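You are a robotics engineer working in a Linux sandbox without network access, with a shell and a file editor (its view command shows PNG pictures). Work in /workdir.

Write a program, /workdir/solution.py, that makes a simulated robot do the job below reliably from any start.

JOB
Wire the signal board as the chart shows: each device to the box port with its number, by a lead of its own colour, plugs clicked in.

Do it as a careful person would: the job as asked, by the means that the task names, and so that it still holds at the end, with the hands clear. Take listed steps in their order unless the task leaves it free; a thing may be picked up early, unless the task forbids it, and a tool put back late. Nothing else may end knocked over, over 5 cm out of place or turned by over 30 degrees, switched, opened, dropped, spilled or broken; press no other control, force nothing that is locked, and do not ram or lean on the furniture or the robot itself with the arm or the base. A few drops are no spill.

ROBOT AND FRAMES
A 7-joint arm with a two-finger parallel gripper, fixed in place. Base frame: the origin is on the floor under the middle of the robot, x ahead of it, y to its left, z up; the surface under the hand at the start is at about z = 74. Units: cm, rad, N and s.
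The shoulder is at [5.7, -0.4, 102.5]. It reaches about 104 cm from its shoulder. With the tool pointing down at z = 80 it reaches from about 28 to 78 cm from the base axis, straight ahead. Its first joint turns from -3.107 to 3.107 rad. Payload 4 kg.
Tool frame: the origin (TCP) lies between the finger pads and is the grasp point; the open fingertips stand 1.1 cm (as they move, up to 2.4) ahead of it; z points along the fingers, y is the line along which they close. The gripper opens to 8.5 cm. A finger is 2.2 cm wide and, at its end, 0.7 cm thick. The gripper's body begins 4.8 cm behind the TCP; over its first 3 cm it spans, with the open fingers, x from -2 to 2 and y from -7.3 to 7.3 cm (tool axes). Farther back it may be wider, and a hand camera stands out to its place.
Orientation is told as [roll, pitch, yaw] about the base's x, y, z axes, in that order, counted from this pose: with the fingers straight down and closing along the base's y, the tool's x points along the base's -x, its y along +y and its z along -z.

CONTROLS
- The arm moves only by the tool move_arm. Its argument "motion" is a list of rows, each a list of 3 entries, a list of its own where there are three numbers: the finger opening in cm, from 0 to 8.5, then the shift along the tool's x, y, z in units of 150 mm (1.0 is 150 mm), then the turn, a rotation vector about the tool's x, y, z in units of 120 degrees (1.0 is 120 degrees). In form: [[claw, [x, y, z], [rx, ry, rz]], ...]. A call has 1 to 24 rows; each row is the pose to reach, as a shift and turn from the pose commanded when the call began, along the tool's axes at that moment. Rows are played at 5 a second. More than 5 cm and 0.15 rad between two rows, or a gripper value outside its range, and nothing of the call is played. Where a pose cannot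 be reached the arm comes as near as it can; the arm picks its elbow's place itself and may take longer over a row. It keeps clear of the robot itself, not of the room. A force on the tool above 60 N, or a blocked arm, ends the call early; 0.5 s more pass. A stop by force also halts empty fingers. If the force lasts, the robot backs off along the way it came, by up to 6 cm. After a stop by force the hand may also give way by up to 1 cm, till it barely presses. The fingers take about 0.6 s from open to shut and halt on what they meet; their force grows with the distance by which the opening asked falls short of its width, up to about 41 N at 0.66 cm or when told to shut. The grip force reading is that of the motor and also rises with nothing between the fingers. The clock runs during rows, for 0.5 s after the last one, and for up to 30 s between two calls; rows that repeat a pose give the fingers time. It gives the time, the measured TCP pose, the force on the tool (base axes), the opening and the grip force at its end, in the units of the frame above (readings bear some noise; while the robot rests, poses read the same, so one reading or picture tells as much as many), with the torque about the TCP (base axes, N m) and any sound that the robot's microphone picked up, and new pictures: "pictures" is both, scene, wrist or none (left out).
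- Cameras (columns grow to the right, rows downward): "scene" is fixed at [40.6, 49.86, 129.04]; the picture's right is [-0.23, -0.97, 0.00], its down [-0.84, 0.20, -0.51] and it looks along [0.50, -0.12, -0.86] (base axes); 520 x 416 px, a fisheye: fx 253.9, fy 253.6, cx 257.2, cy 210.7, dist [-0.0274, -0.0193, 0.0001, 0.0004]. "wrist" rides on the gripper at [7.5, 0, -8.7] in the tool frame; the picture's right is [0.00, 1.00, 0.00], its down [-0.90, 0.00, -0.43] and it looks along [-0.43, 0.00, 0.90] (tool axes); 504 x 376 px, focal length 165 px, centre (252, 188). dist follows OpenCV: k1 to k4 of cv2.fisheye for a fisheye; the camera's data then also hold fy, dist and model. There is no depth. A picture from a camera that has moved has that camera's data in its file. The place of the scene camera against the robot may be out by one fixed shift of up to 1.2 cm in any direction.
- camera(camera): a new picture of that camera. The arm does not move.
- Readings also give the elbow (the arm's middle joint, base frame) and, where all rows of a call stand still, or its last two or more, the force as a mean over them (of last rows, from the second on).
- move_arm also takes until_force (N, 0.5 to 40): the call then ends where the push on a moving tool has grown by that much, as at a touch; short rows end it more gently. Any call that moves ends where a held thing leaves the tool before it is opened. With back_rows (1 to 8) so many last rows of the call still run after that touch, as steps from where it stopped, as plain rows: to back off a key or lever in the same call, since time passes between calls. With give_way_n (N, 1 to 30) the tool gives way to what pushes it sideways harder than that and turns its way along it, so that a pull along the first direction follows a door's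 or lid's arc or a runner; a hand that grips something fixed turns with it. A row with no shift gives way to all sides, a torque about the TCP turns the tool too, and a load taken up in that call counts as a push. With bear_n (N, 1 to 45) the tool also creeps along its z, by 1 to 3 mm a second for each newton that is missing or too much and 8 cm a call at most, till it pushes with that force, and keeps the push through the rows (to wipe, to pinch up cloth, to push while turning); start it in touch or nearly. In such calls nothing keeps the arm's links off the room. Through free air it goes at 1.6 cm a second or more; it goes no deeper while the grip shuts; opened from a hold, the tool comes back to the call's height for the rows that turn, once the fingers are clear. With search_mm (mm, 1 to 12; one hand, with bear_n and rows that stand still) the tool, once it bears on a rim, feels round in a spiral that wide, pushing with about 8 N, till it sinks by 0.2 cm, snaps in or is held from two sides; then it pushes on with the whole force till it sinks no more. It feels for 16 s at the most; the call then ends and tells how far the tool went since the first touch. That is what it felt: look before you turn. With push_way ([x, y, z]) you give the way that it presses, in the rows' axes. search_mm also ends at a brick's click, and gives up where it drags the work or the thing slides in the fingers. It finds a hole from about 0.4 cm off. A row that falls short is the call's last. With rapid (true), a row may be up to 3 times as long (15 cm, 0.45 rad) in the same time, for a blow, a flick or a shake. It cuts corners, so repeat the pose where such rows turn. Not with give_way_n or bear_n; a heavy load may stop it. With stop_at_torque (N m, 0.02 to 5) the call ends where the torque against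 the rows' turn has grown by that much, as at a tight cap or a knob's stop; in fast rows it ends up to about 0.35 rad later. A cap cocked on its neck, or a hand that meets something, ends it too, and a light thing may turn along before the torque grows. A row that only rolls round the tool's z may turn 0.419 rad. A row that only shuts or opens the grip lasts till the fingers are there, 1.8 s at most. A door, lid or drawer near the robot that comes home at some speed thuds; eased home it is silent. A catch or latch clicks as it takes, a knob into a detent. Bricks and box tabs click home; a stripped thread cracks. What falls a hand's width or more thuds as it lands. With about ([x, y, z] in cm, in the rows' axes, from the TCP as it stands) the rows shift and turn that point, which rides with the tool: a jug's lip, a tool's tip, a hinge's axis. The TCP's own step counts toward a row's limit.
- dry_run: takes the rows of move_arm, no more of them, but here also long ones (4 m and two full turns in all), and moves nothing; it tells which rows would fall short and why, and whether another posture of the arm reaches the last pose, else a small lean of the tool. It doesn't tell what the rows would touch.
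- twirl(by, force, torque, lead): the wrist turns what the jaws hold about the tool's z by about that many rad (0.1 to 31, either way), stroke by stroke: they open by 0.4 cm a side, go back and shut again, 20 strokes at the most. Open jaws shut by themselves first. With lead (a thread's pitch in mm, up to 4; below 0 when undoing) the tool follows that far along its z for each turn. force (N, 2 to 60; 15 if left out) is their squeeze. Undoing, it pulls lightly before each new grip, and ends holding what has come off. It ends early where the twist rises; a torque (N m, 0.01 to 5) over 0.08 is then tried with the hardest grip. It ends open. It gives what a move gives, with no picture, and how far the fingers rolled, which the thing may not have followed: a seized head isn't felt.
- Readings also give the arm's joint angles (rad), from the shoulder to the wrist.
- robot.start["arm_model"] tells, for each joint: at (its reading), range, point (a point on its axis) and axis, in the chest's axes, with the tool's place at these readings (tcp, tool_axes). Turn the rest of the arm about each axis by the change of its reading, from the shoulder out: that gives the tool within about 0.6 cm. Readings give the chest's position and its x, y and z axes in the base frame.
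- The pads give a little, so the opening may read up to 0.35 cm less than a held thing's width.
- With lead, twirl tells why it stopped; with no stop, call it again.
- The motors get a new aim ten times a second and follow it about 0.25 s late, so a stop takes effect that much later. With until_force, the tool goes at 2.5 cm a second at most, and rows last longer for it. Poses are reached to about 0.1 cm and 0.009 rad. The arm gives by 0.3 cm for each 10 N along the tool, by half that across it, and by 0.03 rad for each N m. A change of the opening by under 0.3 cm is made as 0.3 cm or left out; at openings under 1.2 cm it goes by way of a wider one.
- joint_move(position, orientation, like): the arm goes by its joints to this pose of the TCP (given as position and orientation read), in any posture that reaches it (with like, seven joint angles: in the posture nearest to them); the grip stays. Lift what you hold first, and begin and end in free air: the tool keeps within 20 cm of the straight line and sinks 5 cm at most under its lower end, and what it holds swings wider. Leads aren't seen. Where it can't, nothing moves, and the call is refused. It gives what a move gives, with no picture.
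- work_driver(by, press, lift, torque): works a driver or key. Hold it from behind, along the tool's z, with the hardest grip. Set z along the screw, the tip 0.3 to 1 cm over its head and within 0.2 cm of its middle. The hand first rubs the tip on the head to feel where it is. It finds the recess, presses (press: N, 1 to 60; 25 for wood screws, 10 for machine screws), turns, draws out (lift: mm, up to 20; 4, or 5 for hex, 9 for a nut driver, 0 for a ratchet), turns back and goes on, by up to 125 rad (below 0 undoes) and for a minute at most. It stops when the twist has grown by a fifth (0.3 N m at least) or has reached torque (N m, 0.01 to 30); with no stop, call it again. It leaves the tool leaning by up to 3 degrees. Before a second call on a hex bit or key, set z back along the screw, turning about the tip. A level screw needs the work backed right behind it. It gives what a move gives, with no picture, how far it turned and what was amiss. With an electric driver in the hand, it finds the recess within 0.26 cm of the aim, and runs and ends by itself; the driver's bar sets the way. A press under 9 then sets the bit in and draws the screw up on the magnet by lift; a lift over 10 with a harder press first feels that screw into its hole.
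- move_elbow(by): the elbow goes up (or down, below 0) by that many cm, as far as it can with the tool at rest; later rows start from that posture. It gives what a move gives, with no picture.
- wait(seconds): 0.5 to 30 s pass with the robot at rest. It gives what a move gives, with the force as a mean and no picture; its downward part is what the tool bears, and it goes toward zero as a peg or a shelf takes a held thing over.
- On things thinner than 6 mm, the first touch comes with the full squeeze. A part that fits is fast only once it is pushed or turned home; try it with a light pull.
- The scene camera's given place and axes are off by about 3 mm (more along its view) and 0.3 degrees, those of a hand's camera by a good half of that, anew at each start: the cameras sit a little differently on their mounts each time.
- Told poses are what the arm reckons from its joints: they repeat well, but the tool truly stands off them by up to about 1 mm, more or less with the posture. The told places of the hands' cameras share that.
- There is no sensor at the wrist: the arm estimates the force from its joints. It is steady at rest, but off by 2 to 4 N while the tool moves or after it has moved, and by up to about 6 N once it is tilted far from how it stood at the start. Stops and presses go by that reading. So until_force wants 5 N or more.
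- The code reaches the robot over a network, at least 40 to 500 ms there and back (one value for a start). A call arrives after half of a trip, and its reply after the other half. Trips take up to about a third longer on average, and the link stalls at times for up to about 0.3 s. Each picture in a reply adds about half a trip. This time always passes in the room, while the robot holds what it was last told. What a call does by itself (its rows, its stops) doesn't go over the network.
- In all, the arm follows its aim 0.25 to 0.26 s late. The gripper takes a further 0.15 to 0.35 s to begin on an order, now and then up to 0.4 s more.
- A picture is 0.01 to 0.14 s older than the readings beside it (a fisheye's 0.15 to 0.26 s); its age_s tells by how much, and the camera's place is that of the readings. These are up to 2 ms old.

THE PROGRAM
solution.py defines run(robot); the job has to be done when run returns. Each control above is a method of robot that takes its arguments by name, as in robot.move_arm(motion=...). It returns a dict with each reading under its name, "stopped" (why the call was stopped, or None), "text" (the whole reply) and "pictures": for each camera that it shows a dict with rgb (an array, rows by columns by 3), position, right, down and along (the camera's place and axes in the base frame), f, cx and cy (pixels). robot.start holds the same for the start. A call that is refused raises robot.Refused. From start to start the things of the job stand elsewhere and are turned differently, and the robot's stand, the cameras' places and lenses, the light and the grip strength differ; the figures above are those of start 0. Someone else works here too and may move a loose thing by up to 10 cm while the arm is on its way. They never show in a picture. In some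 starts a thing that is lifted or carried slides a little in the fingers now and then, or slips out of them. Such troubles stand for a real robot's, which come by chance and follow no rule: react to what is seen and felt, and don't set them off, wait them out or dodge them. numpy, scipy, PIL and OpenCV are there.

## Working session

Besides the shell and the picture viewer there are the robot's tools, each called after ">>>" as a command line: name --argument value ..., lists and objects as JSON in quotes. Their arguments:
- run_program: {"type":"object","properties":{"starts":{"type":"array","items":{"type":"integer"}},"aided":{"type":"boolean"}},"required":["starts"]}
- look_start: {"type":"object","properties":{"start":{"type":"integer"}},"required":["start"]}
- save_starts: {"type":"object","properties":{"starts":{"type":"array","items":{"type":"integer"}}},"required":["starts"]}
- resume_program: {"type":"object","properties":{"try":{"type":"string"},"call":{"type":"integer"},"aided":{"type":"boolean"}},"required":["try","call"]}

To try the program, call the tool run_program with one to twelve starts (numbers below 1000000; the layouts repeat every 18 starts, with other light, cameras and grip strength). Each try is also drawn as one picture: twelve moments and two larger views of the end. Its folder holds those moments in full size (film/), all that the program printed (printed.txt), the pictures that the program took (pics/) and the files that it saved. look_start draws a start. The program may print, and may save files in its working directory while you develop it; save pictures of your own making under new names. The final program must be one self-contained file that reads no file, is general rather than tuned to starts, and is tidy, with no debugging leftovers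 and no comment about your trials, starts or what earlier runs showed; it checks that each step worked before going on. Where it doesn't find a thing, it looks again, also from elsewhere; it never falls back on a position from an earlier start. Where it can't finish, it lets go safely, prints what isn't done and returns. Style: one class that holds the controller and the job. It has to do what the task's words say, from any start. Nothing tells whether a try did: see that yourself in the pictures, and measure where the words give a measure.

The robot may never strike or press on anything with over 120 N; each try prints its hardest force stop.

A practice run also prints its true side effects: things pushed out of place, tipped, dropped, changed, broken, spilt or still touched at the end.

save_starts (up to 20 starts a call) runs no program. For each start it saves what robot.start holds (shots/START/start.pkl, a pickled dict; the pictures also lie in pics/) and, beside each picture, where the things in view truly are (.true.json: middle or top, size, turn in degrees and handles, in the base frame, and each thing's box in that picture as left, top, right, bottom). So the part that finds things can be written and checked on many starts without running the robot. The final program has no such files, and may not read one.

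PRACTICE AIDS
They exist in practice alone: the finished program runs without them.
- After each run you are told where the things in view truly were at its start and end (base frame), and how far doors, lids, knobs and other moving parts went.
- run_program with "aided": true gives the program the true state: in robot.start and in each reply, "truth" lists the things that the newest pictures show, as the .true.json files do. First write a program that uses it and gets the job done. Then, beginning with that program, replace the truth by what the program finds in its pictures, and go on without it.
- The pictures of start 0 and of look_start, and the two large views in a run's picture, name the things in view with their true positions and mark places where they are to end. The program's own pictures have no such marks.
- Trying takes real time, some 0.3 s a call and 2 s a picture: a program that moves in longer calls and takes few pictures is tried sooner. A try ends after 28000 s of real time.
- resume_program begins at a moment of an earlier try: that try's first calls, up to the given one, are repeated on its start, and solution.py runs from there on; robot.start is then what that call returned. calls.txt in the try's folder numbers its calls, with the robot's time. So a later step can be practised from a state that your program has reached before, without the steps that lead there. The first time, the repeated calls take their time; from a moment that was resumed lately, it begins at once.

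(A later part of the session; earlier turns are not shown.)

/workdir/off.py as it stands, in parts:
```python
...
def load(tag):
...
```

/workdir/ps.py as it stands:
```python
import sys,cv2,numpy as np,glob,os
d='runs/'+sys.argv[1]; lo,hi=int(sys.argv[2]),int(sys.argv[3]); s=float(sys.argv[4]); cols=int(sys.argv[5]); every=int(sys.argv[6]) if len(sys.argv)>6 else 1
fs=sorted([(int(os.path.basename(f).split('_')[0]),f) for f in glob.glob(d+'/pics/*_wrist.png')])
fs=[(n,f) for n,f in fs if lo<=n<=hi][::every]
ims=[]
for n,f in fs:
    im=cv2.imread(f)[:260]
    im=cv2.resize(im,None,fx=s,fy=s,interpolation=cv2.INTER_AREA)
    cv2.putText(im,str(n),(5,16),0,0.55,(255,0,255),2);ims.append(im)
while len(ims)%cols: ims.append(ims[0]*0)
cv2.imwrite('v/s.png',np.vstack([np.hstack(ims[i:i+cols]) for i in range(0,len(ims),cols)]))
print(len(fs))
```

View /workdir/v/s.png

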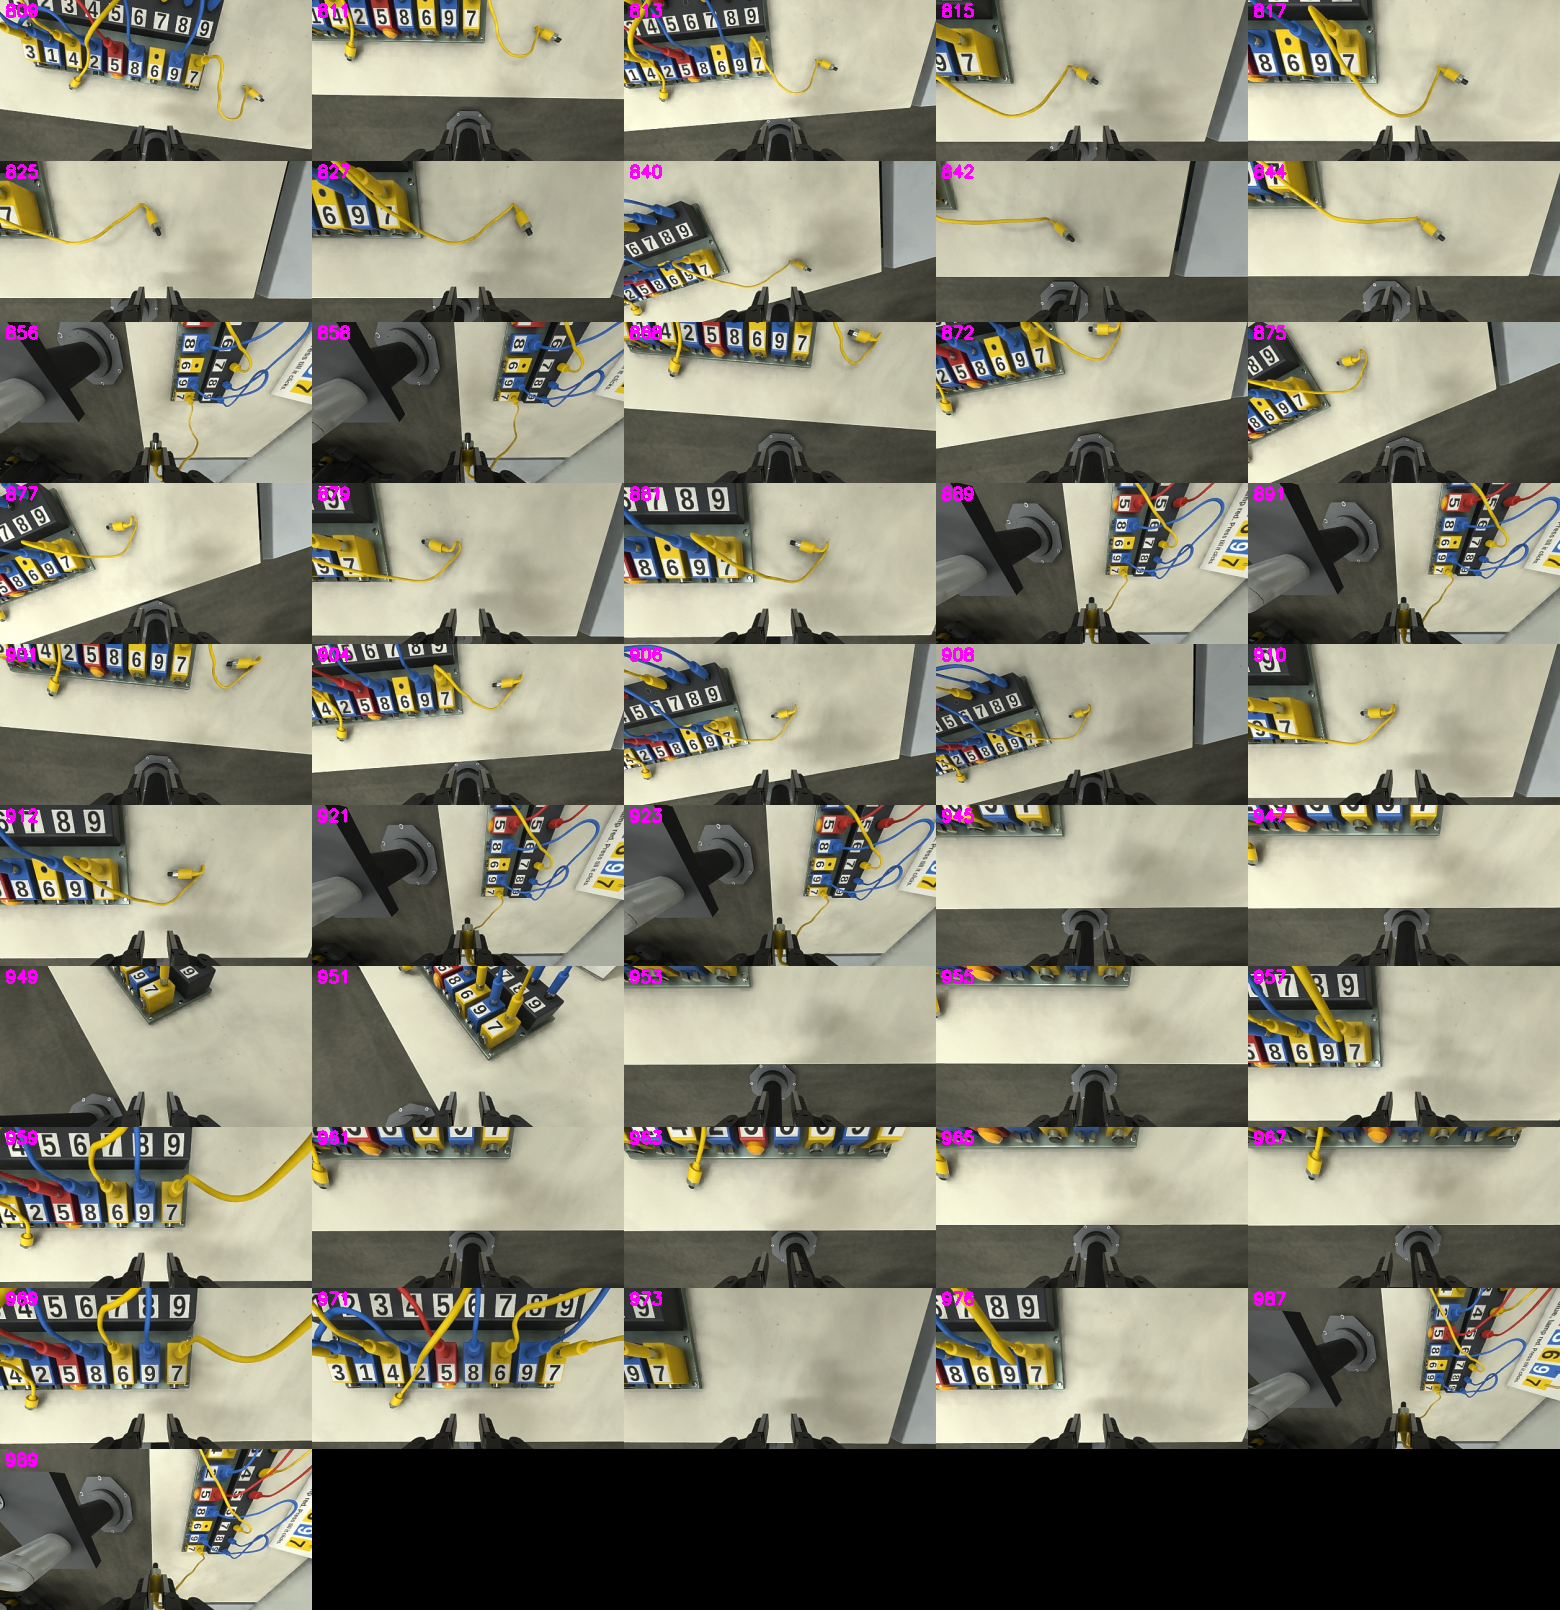

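```bash
cd /workdir; python3 ps.py 079_start114 0 60 0.62 5; cp v/s.png v/s1.png;  python3 ps.py 079_start114 575 810 0.62 5; cp v/s.png v/s2.png
```

```text
14
26
```

View /workdir/v/s2.png

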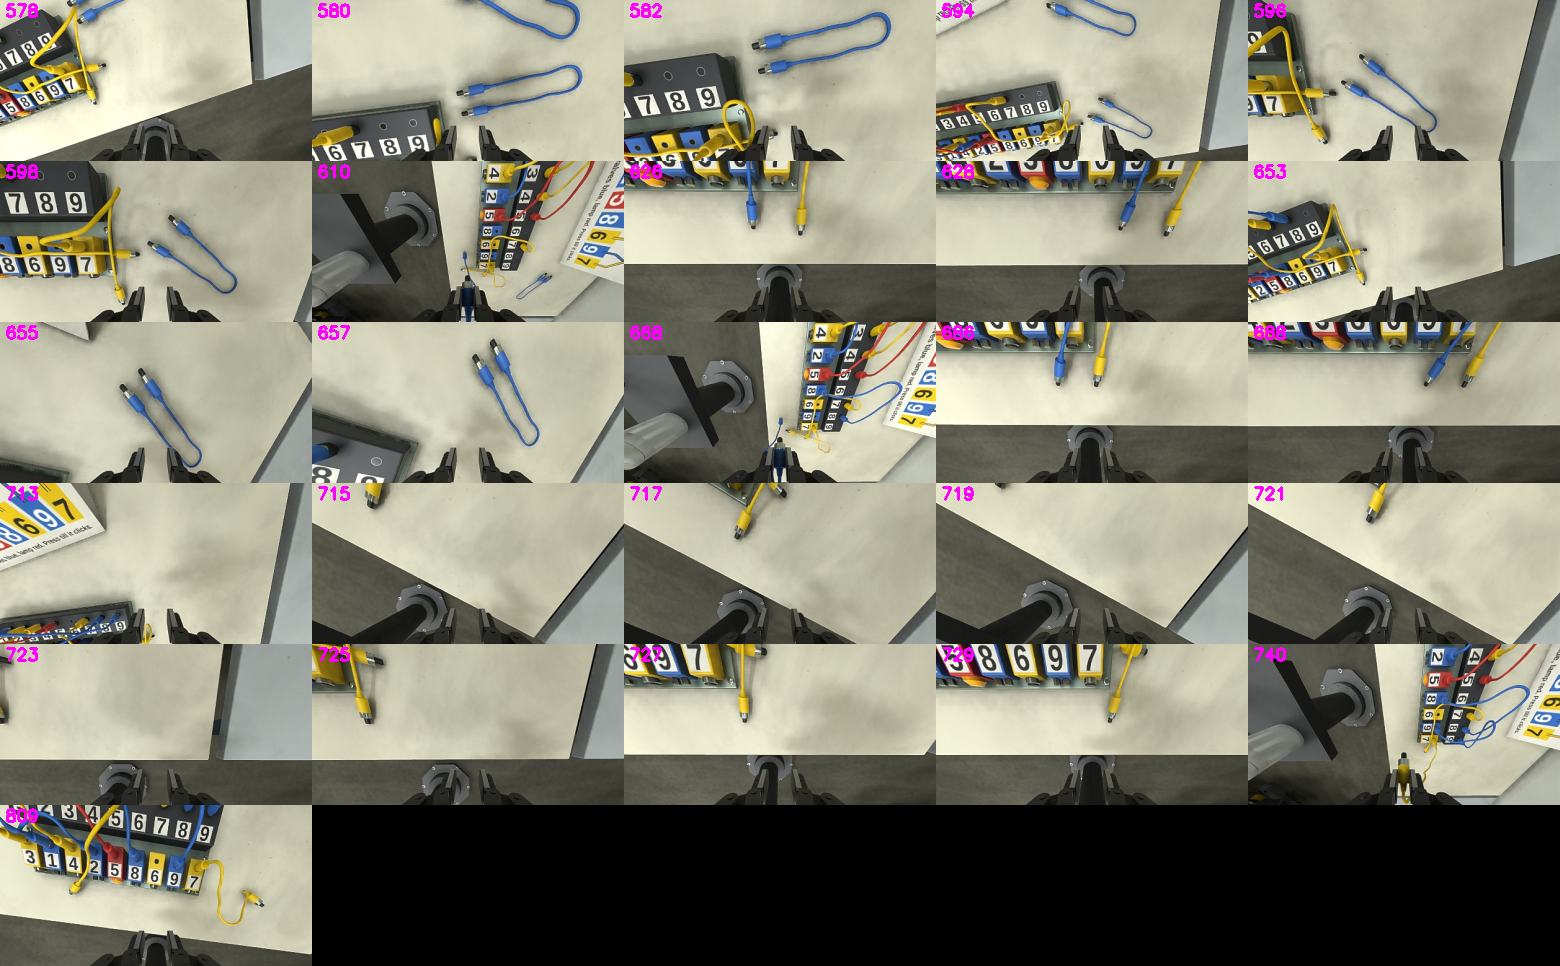

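```bash
cd /workdir; python3 ps.py 079_start114 375 577 0.62 5; cp v/s.png v/s3.png; sed -n '355,560p' runs/079_start114/calls.txt | grep -v move_arm | tr '\n' ';'
```

```text
34
356 834.9 s camera;369 862.7 s camera;371 865.0 s camera;373 870.5 s camera;375 872.6 s camera;388 898.1 s camera;390 900.5 s camera;398 918.7 s camera;400 921.1 s camera;408 940.4 s camera;410 942.7 s camera;417 962.6 s camera;419 965.0 s camera;426 984.9 s camera;428 987.2 s camera;442 1027.4 s camera;444 1033.1 s camera;446 1035.2 s camera;454 1052.5 s camera;456 1054.9 s camera;468 1082.3 s camera;470 1085.2 s camera;472 1087.5 s camera;481 1113.9 s wait;482 1114.2 s camera;498 1150.9 s camera;500 1153.3 s camera;522 1207.2 s camera;524 1211.4 s camera;526 1213.7 s camera;538 1242.0 s camera;540 1244.9 s camera;542 1247.3 s camera;552 1273.7 s wait;553 1274.0 s camera;
```

View /workdir/v/s3.png

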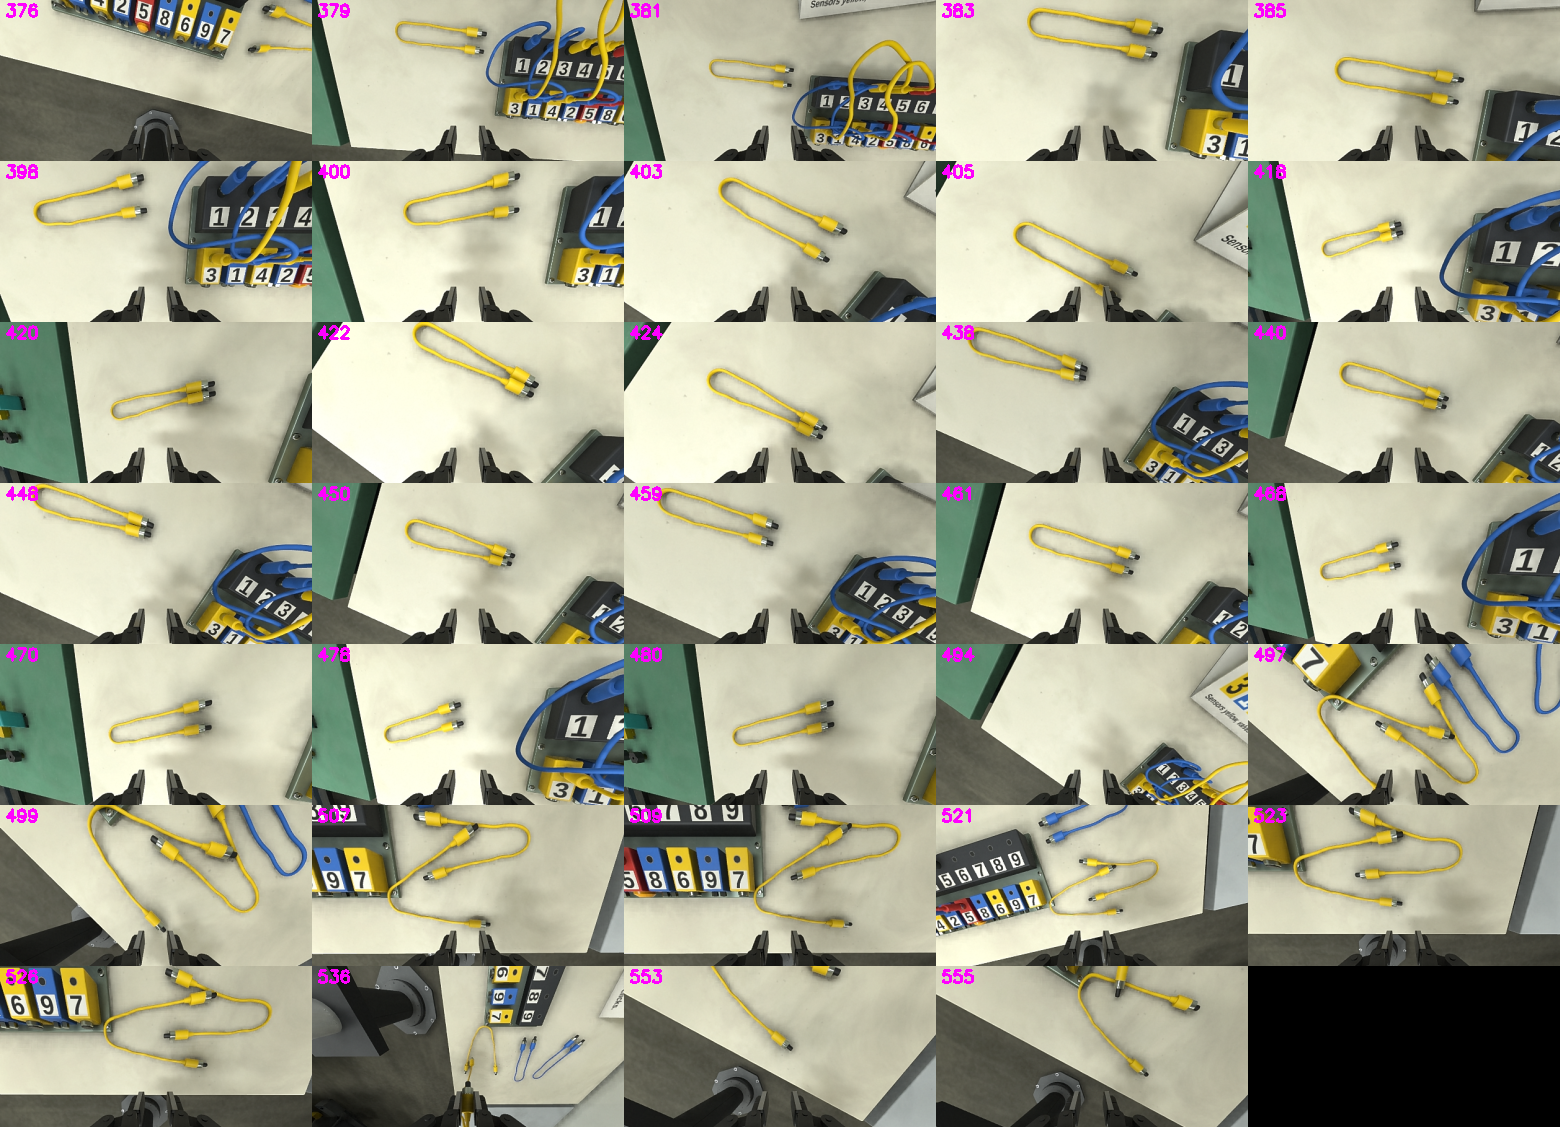

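```bash
cd /workdir; ls runs/079_start116/pics | grep -c wrist.png; python3 ps.py 079_start116 0 560 0.5 6; cp v/s.png v/s4.png; nproc
```

```text
270
63
2
```

View /workdir/v/s4.png

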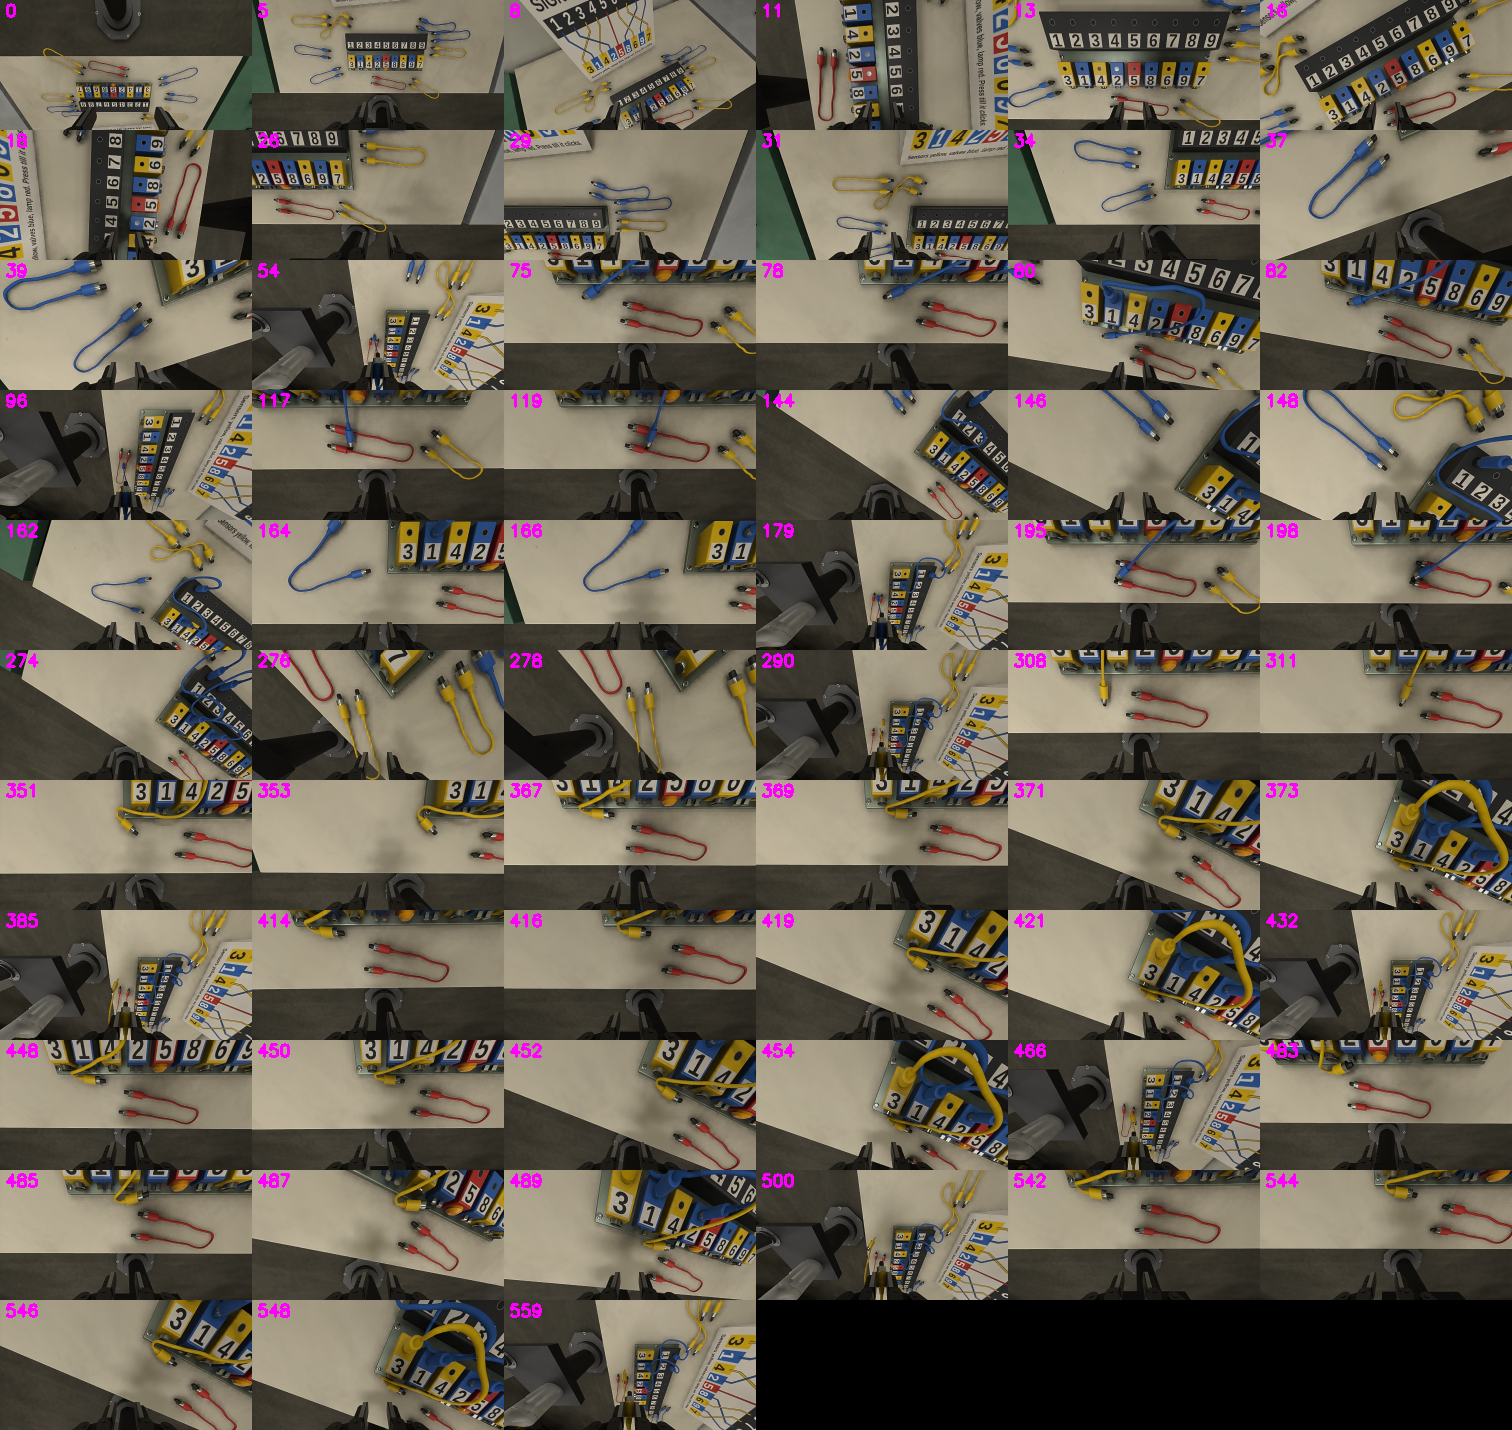

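```bash
cd /workdir; python3 ps.py 079_start116 560 1130 0.42 8; cp v/s.png v/s5.png; python3 ps.py 079_start116 1131 1830 0.38 9; cp v/s.png v/s6.png
```

```text
100
107
```

View /workdir/v/s5.png

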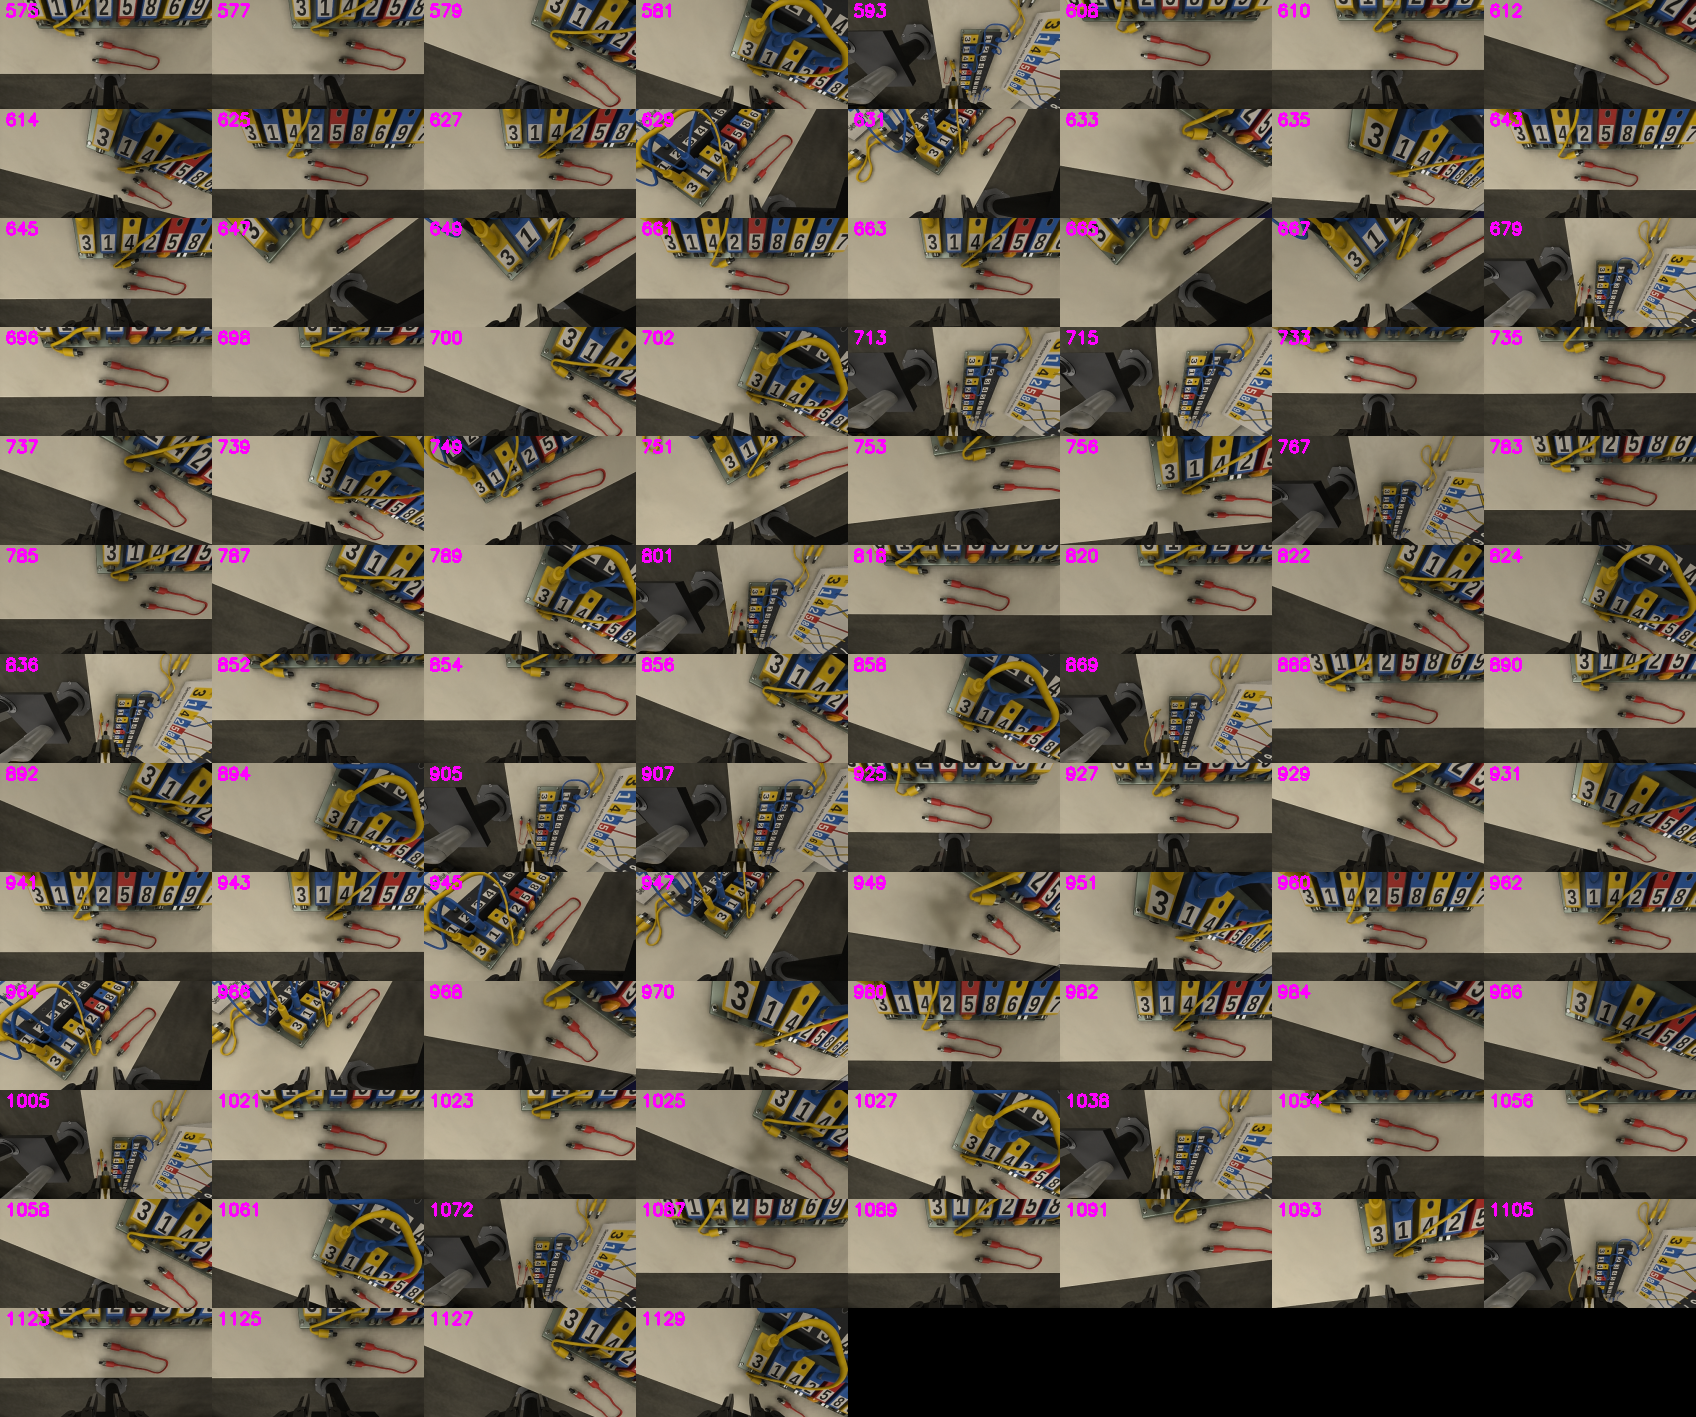

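View /workdir/v/s6.png

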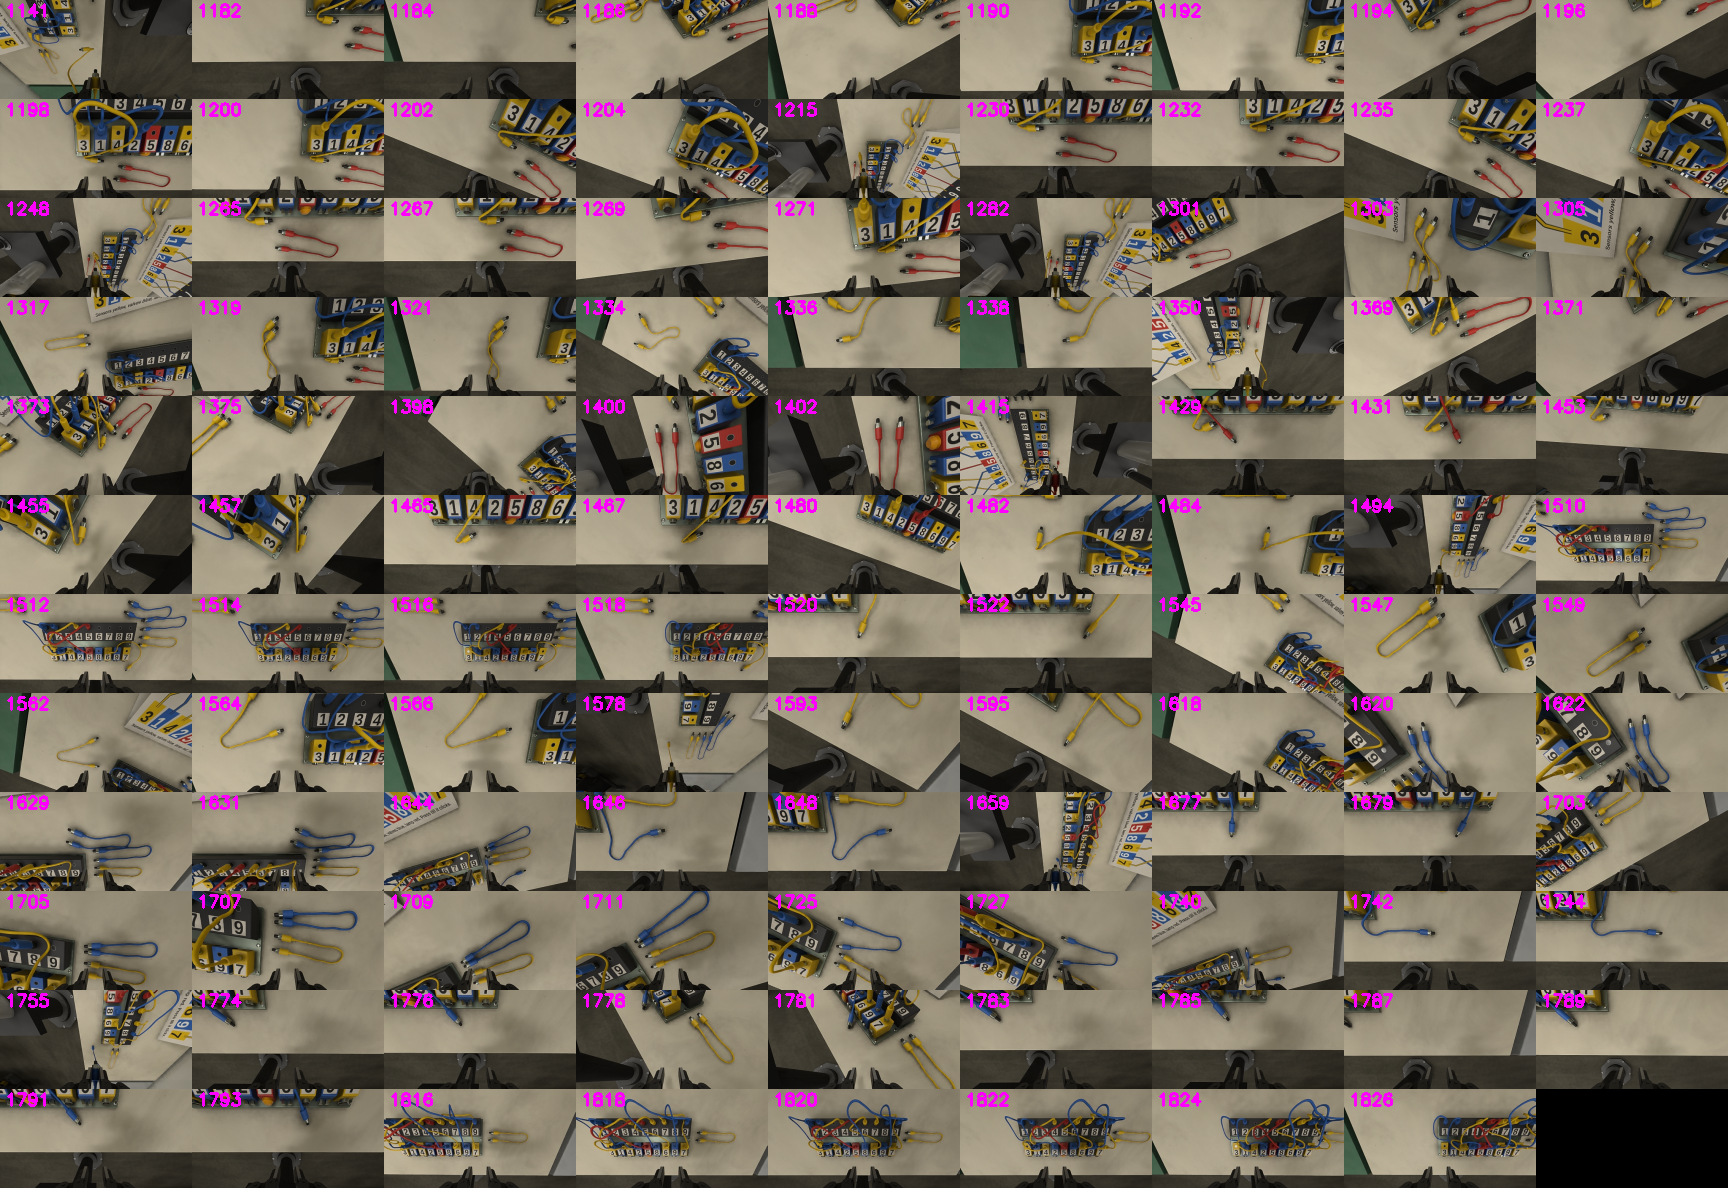

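```bash
cd /workdir; python3 - <<'P'
import cv2,numpy as np
d='runs/079_start116/pics/%03d_wrist.png'
ims=[]
for n in (290,385,432,466,500,593,767,869):
    im=cv2.imread(d%n)[70:290,150:370]
    im=cv2.convertScaleAbs(im,alpha=1.4)
    im=cv2.resize(im,None,fx=1.8,fy=1.8,interpolation=cv2.INTER_CUBIC); cv2.putText(im,str(n),(5,20),0,0.7,(255,0,255),2); ims.append(im)
top=np.vstack([np.hstack(ims[:4]),np.hstack(ims[4:])])
ims=[]
for n in (373,421,489):
    im=cv2.convertScaleAbs(cv2.imread(d%n)[:300],alpha=1.4); im=cv2.resize(im,(528,314)); cv2.putText(im,str(n),(5,20),0,0.7,(255,0,255),2); ims.append(im)
cv2.imwrite('v/s7.png',np.vstack([top,np.hstack(ims)]))
P
python3 - <<'P'
import json,numpy as np
for n in (290,385,432,466,500,593,767,869):
    j=json.load(open('/workdir/runs/079_start116/pics/%03d_wrist.json'%n)); print(n,j['position'],j['right'],j['along'])
P
```

```text
290 [47.57, 29.83, 110.94] [1.0, 0.0001, -0.0036] [-0.0026, -0.6376, -0.7704]
385 [46.17, 28.6, 111.09] [1.0, -0.003, -0.0002] [-0.002, -0.6373, -0.7706]
432 [49.12, 29.65, 111.08] [1.0, -0.0026, -0.0035] [-0.0044, -0.6373, -0.7706]
466 [47.59, 22.7, 111.14] [1.0, -0.0027, 0.0021] [-0.0001, -0.6385, -0.7696]
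500 [46.02, 31.61, 111.11] [1.0, 0.0029, 0.0019] [0.0033, -0.6347, -0.7728]
593 [47.63, 24.67, 111.08] [1.0, -0.0092, 0.0049] [-0.002, -0.6376, -0.7704]
767 [49.12, 31.7, 111.09] [1.0, -0.0062, 0.0001] [-0.0038, -0.6398, -0.7685]
869 [49.15, 29.71, 111.05] [1.0, -0.0044, 0.0034] [-0.0002, -0.6379, -0.7701]
```

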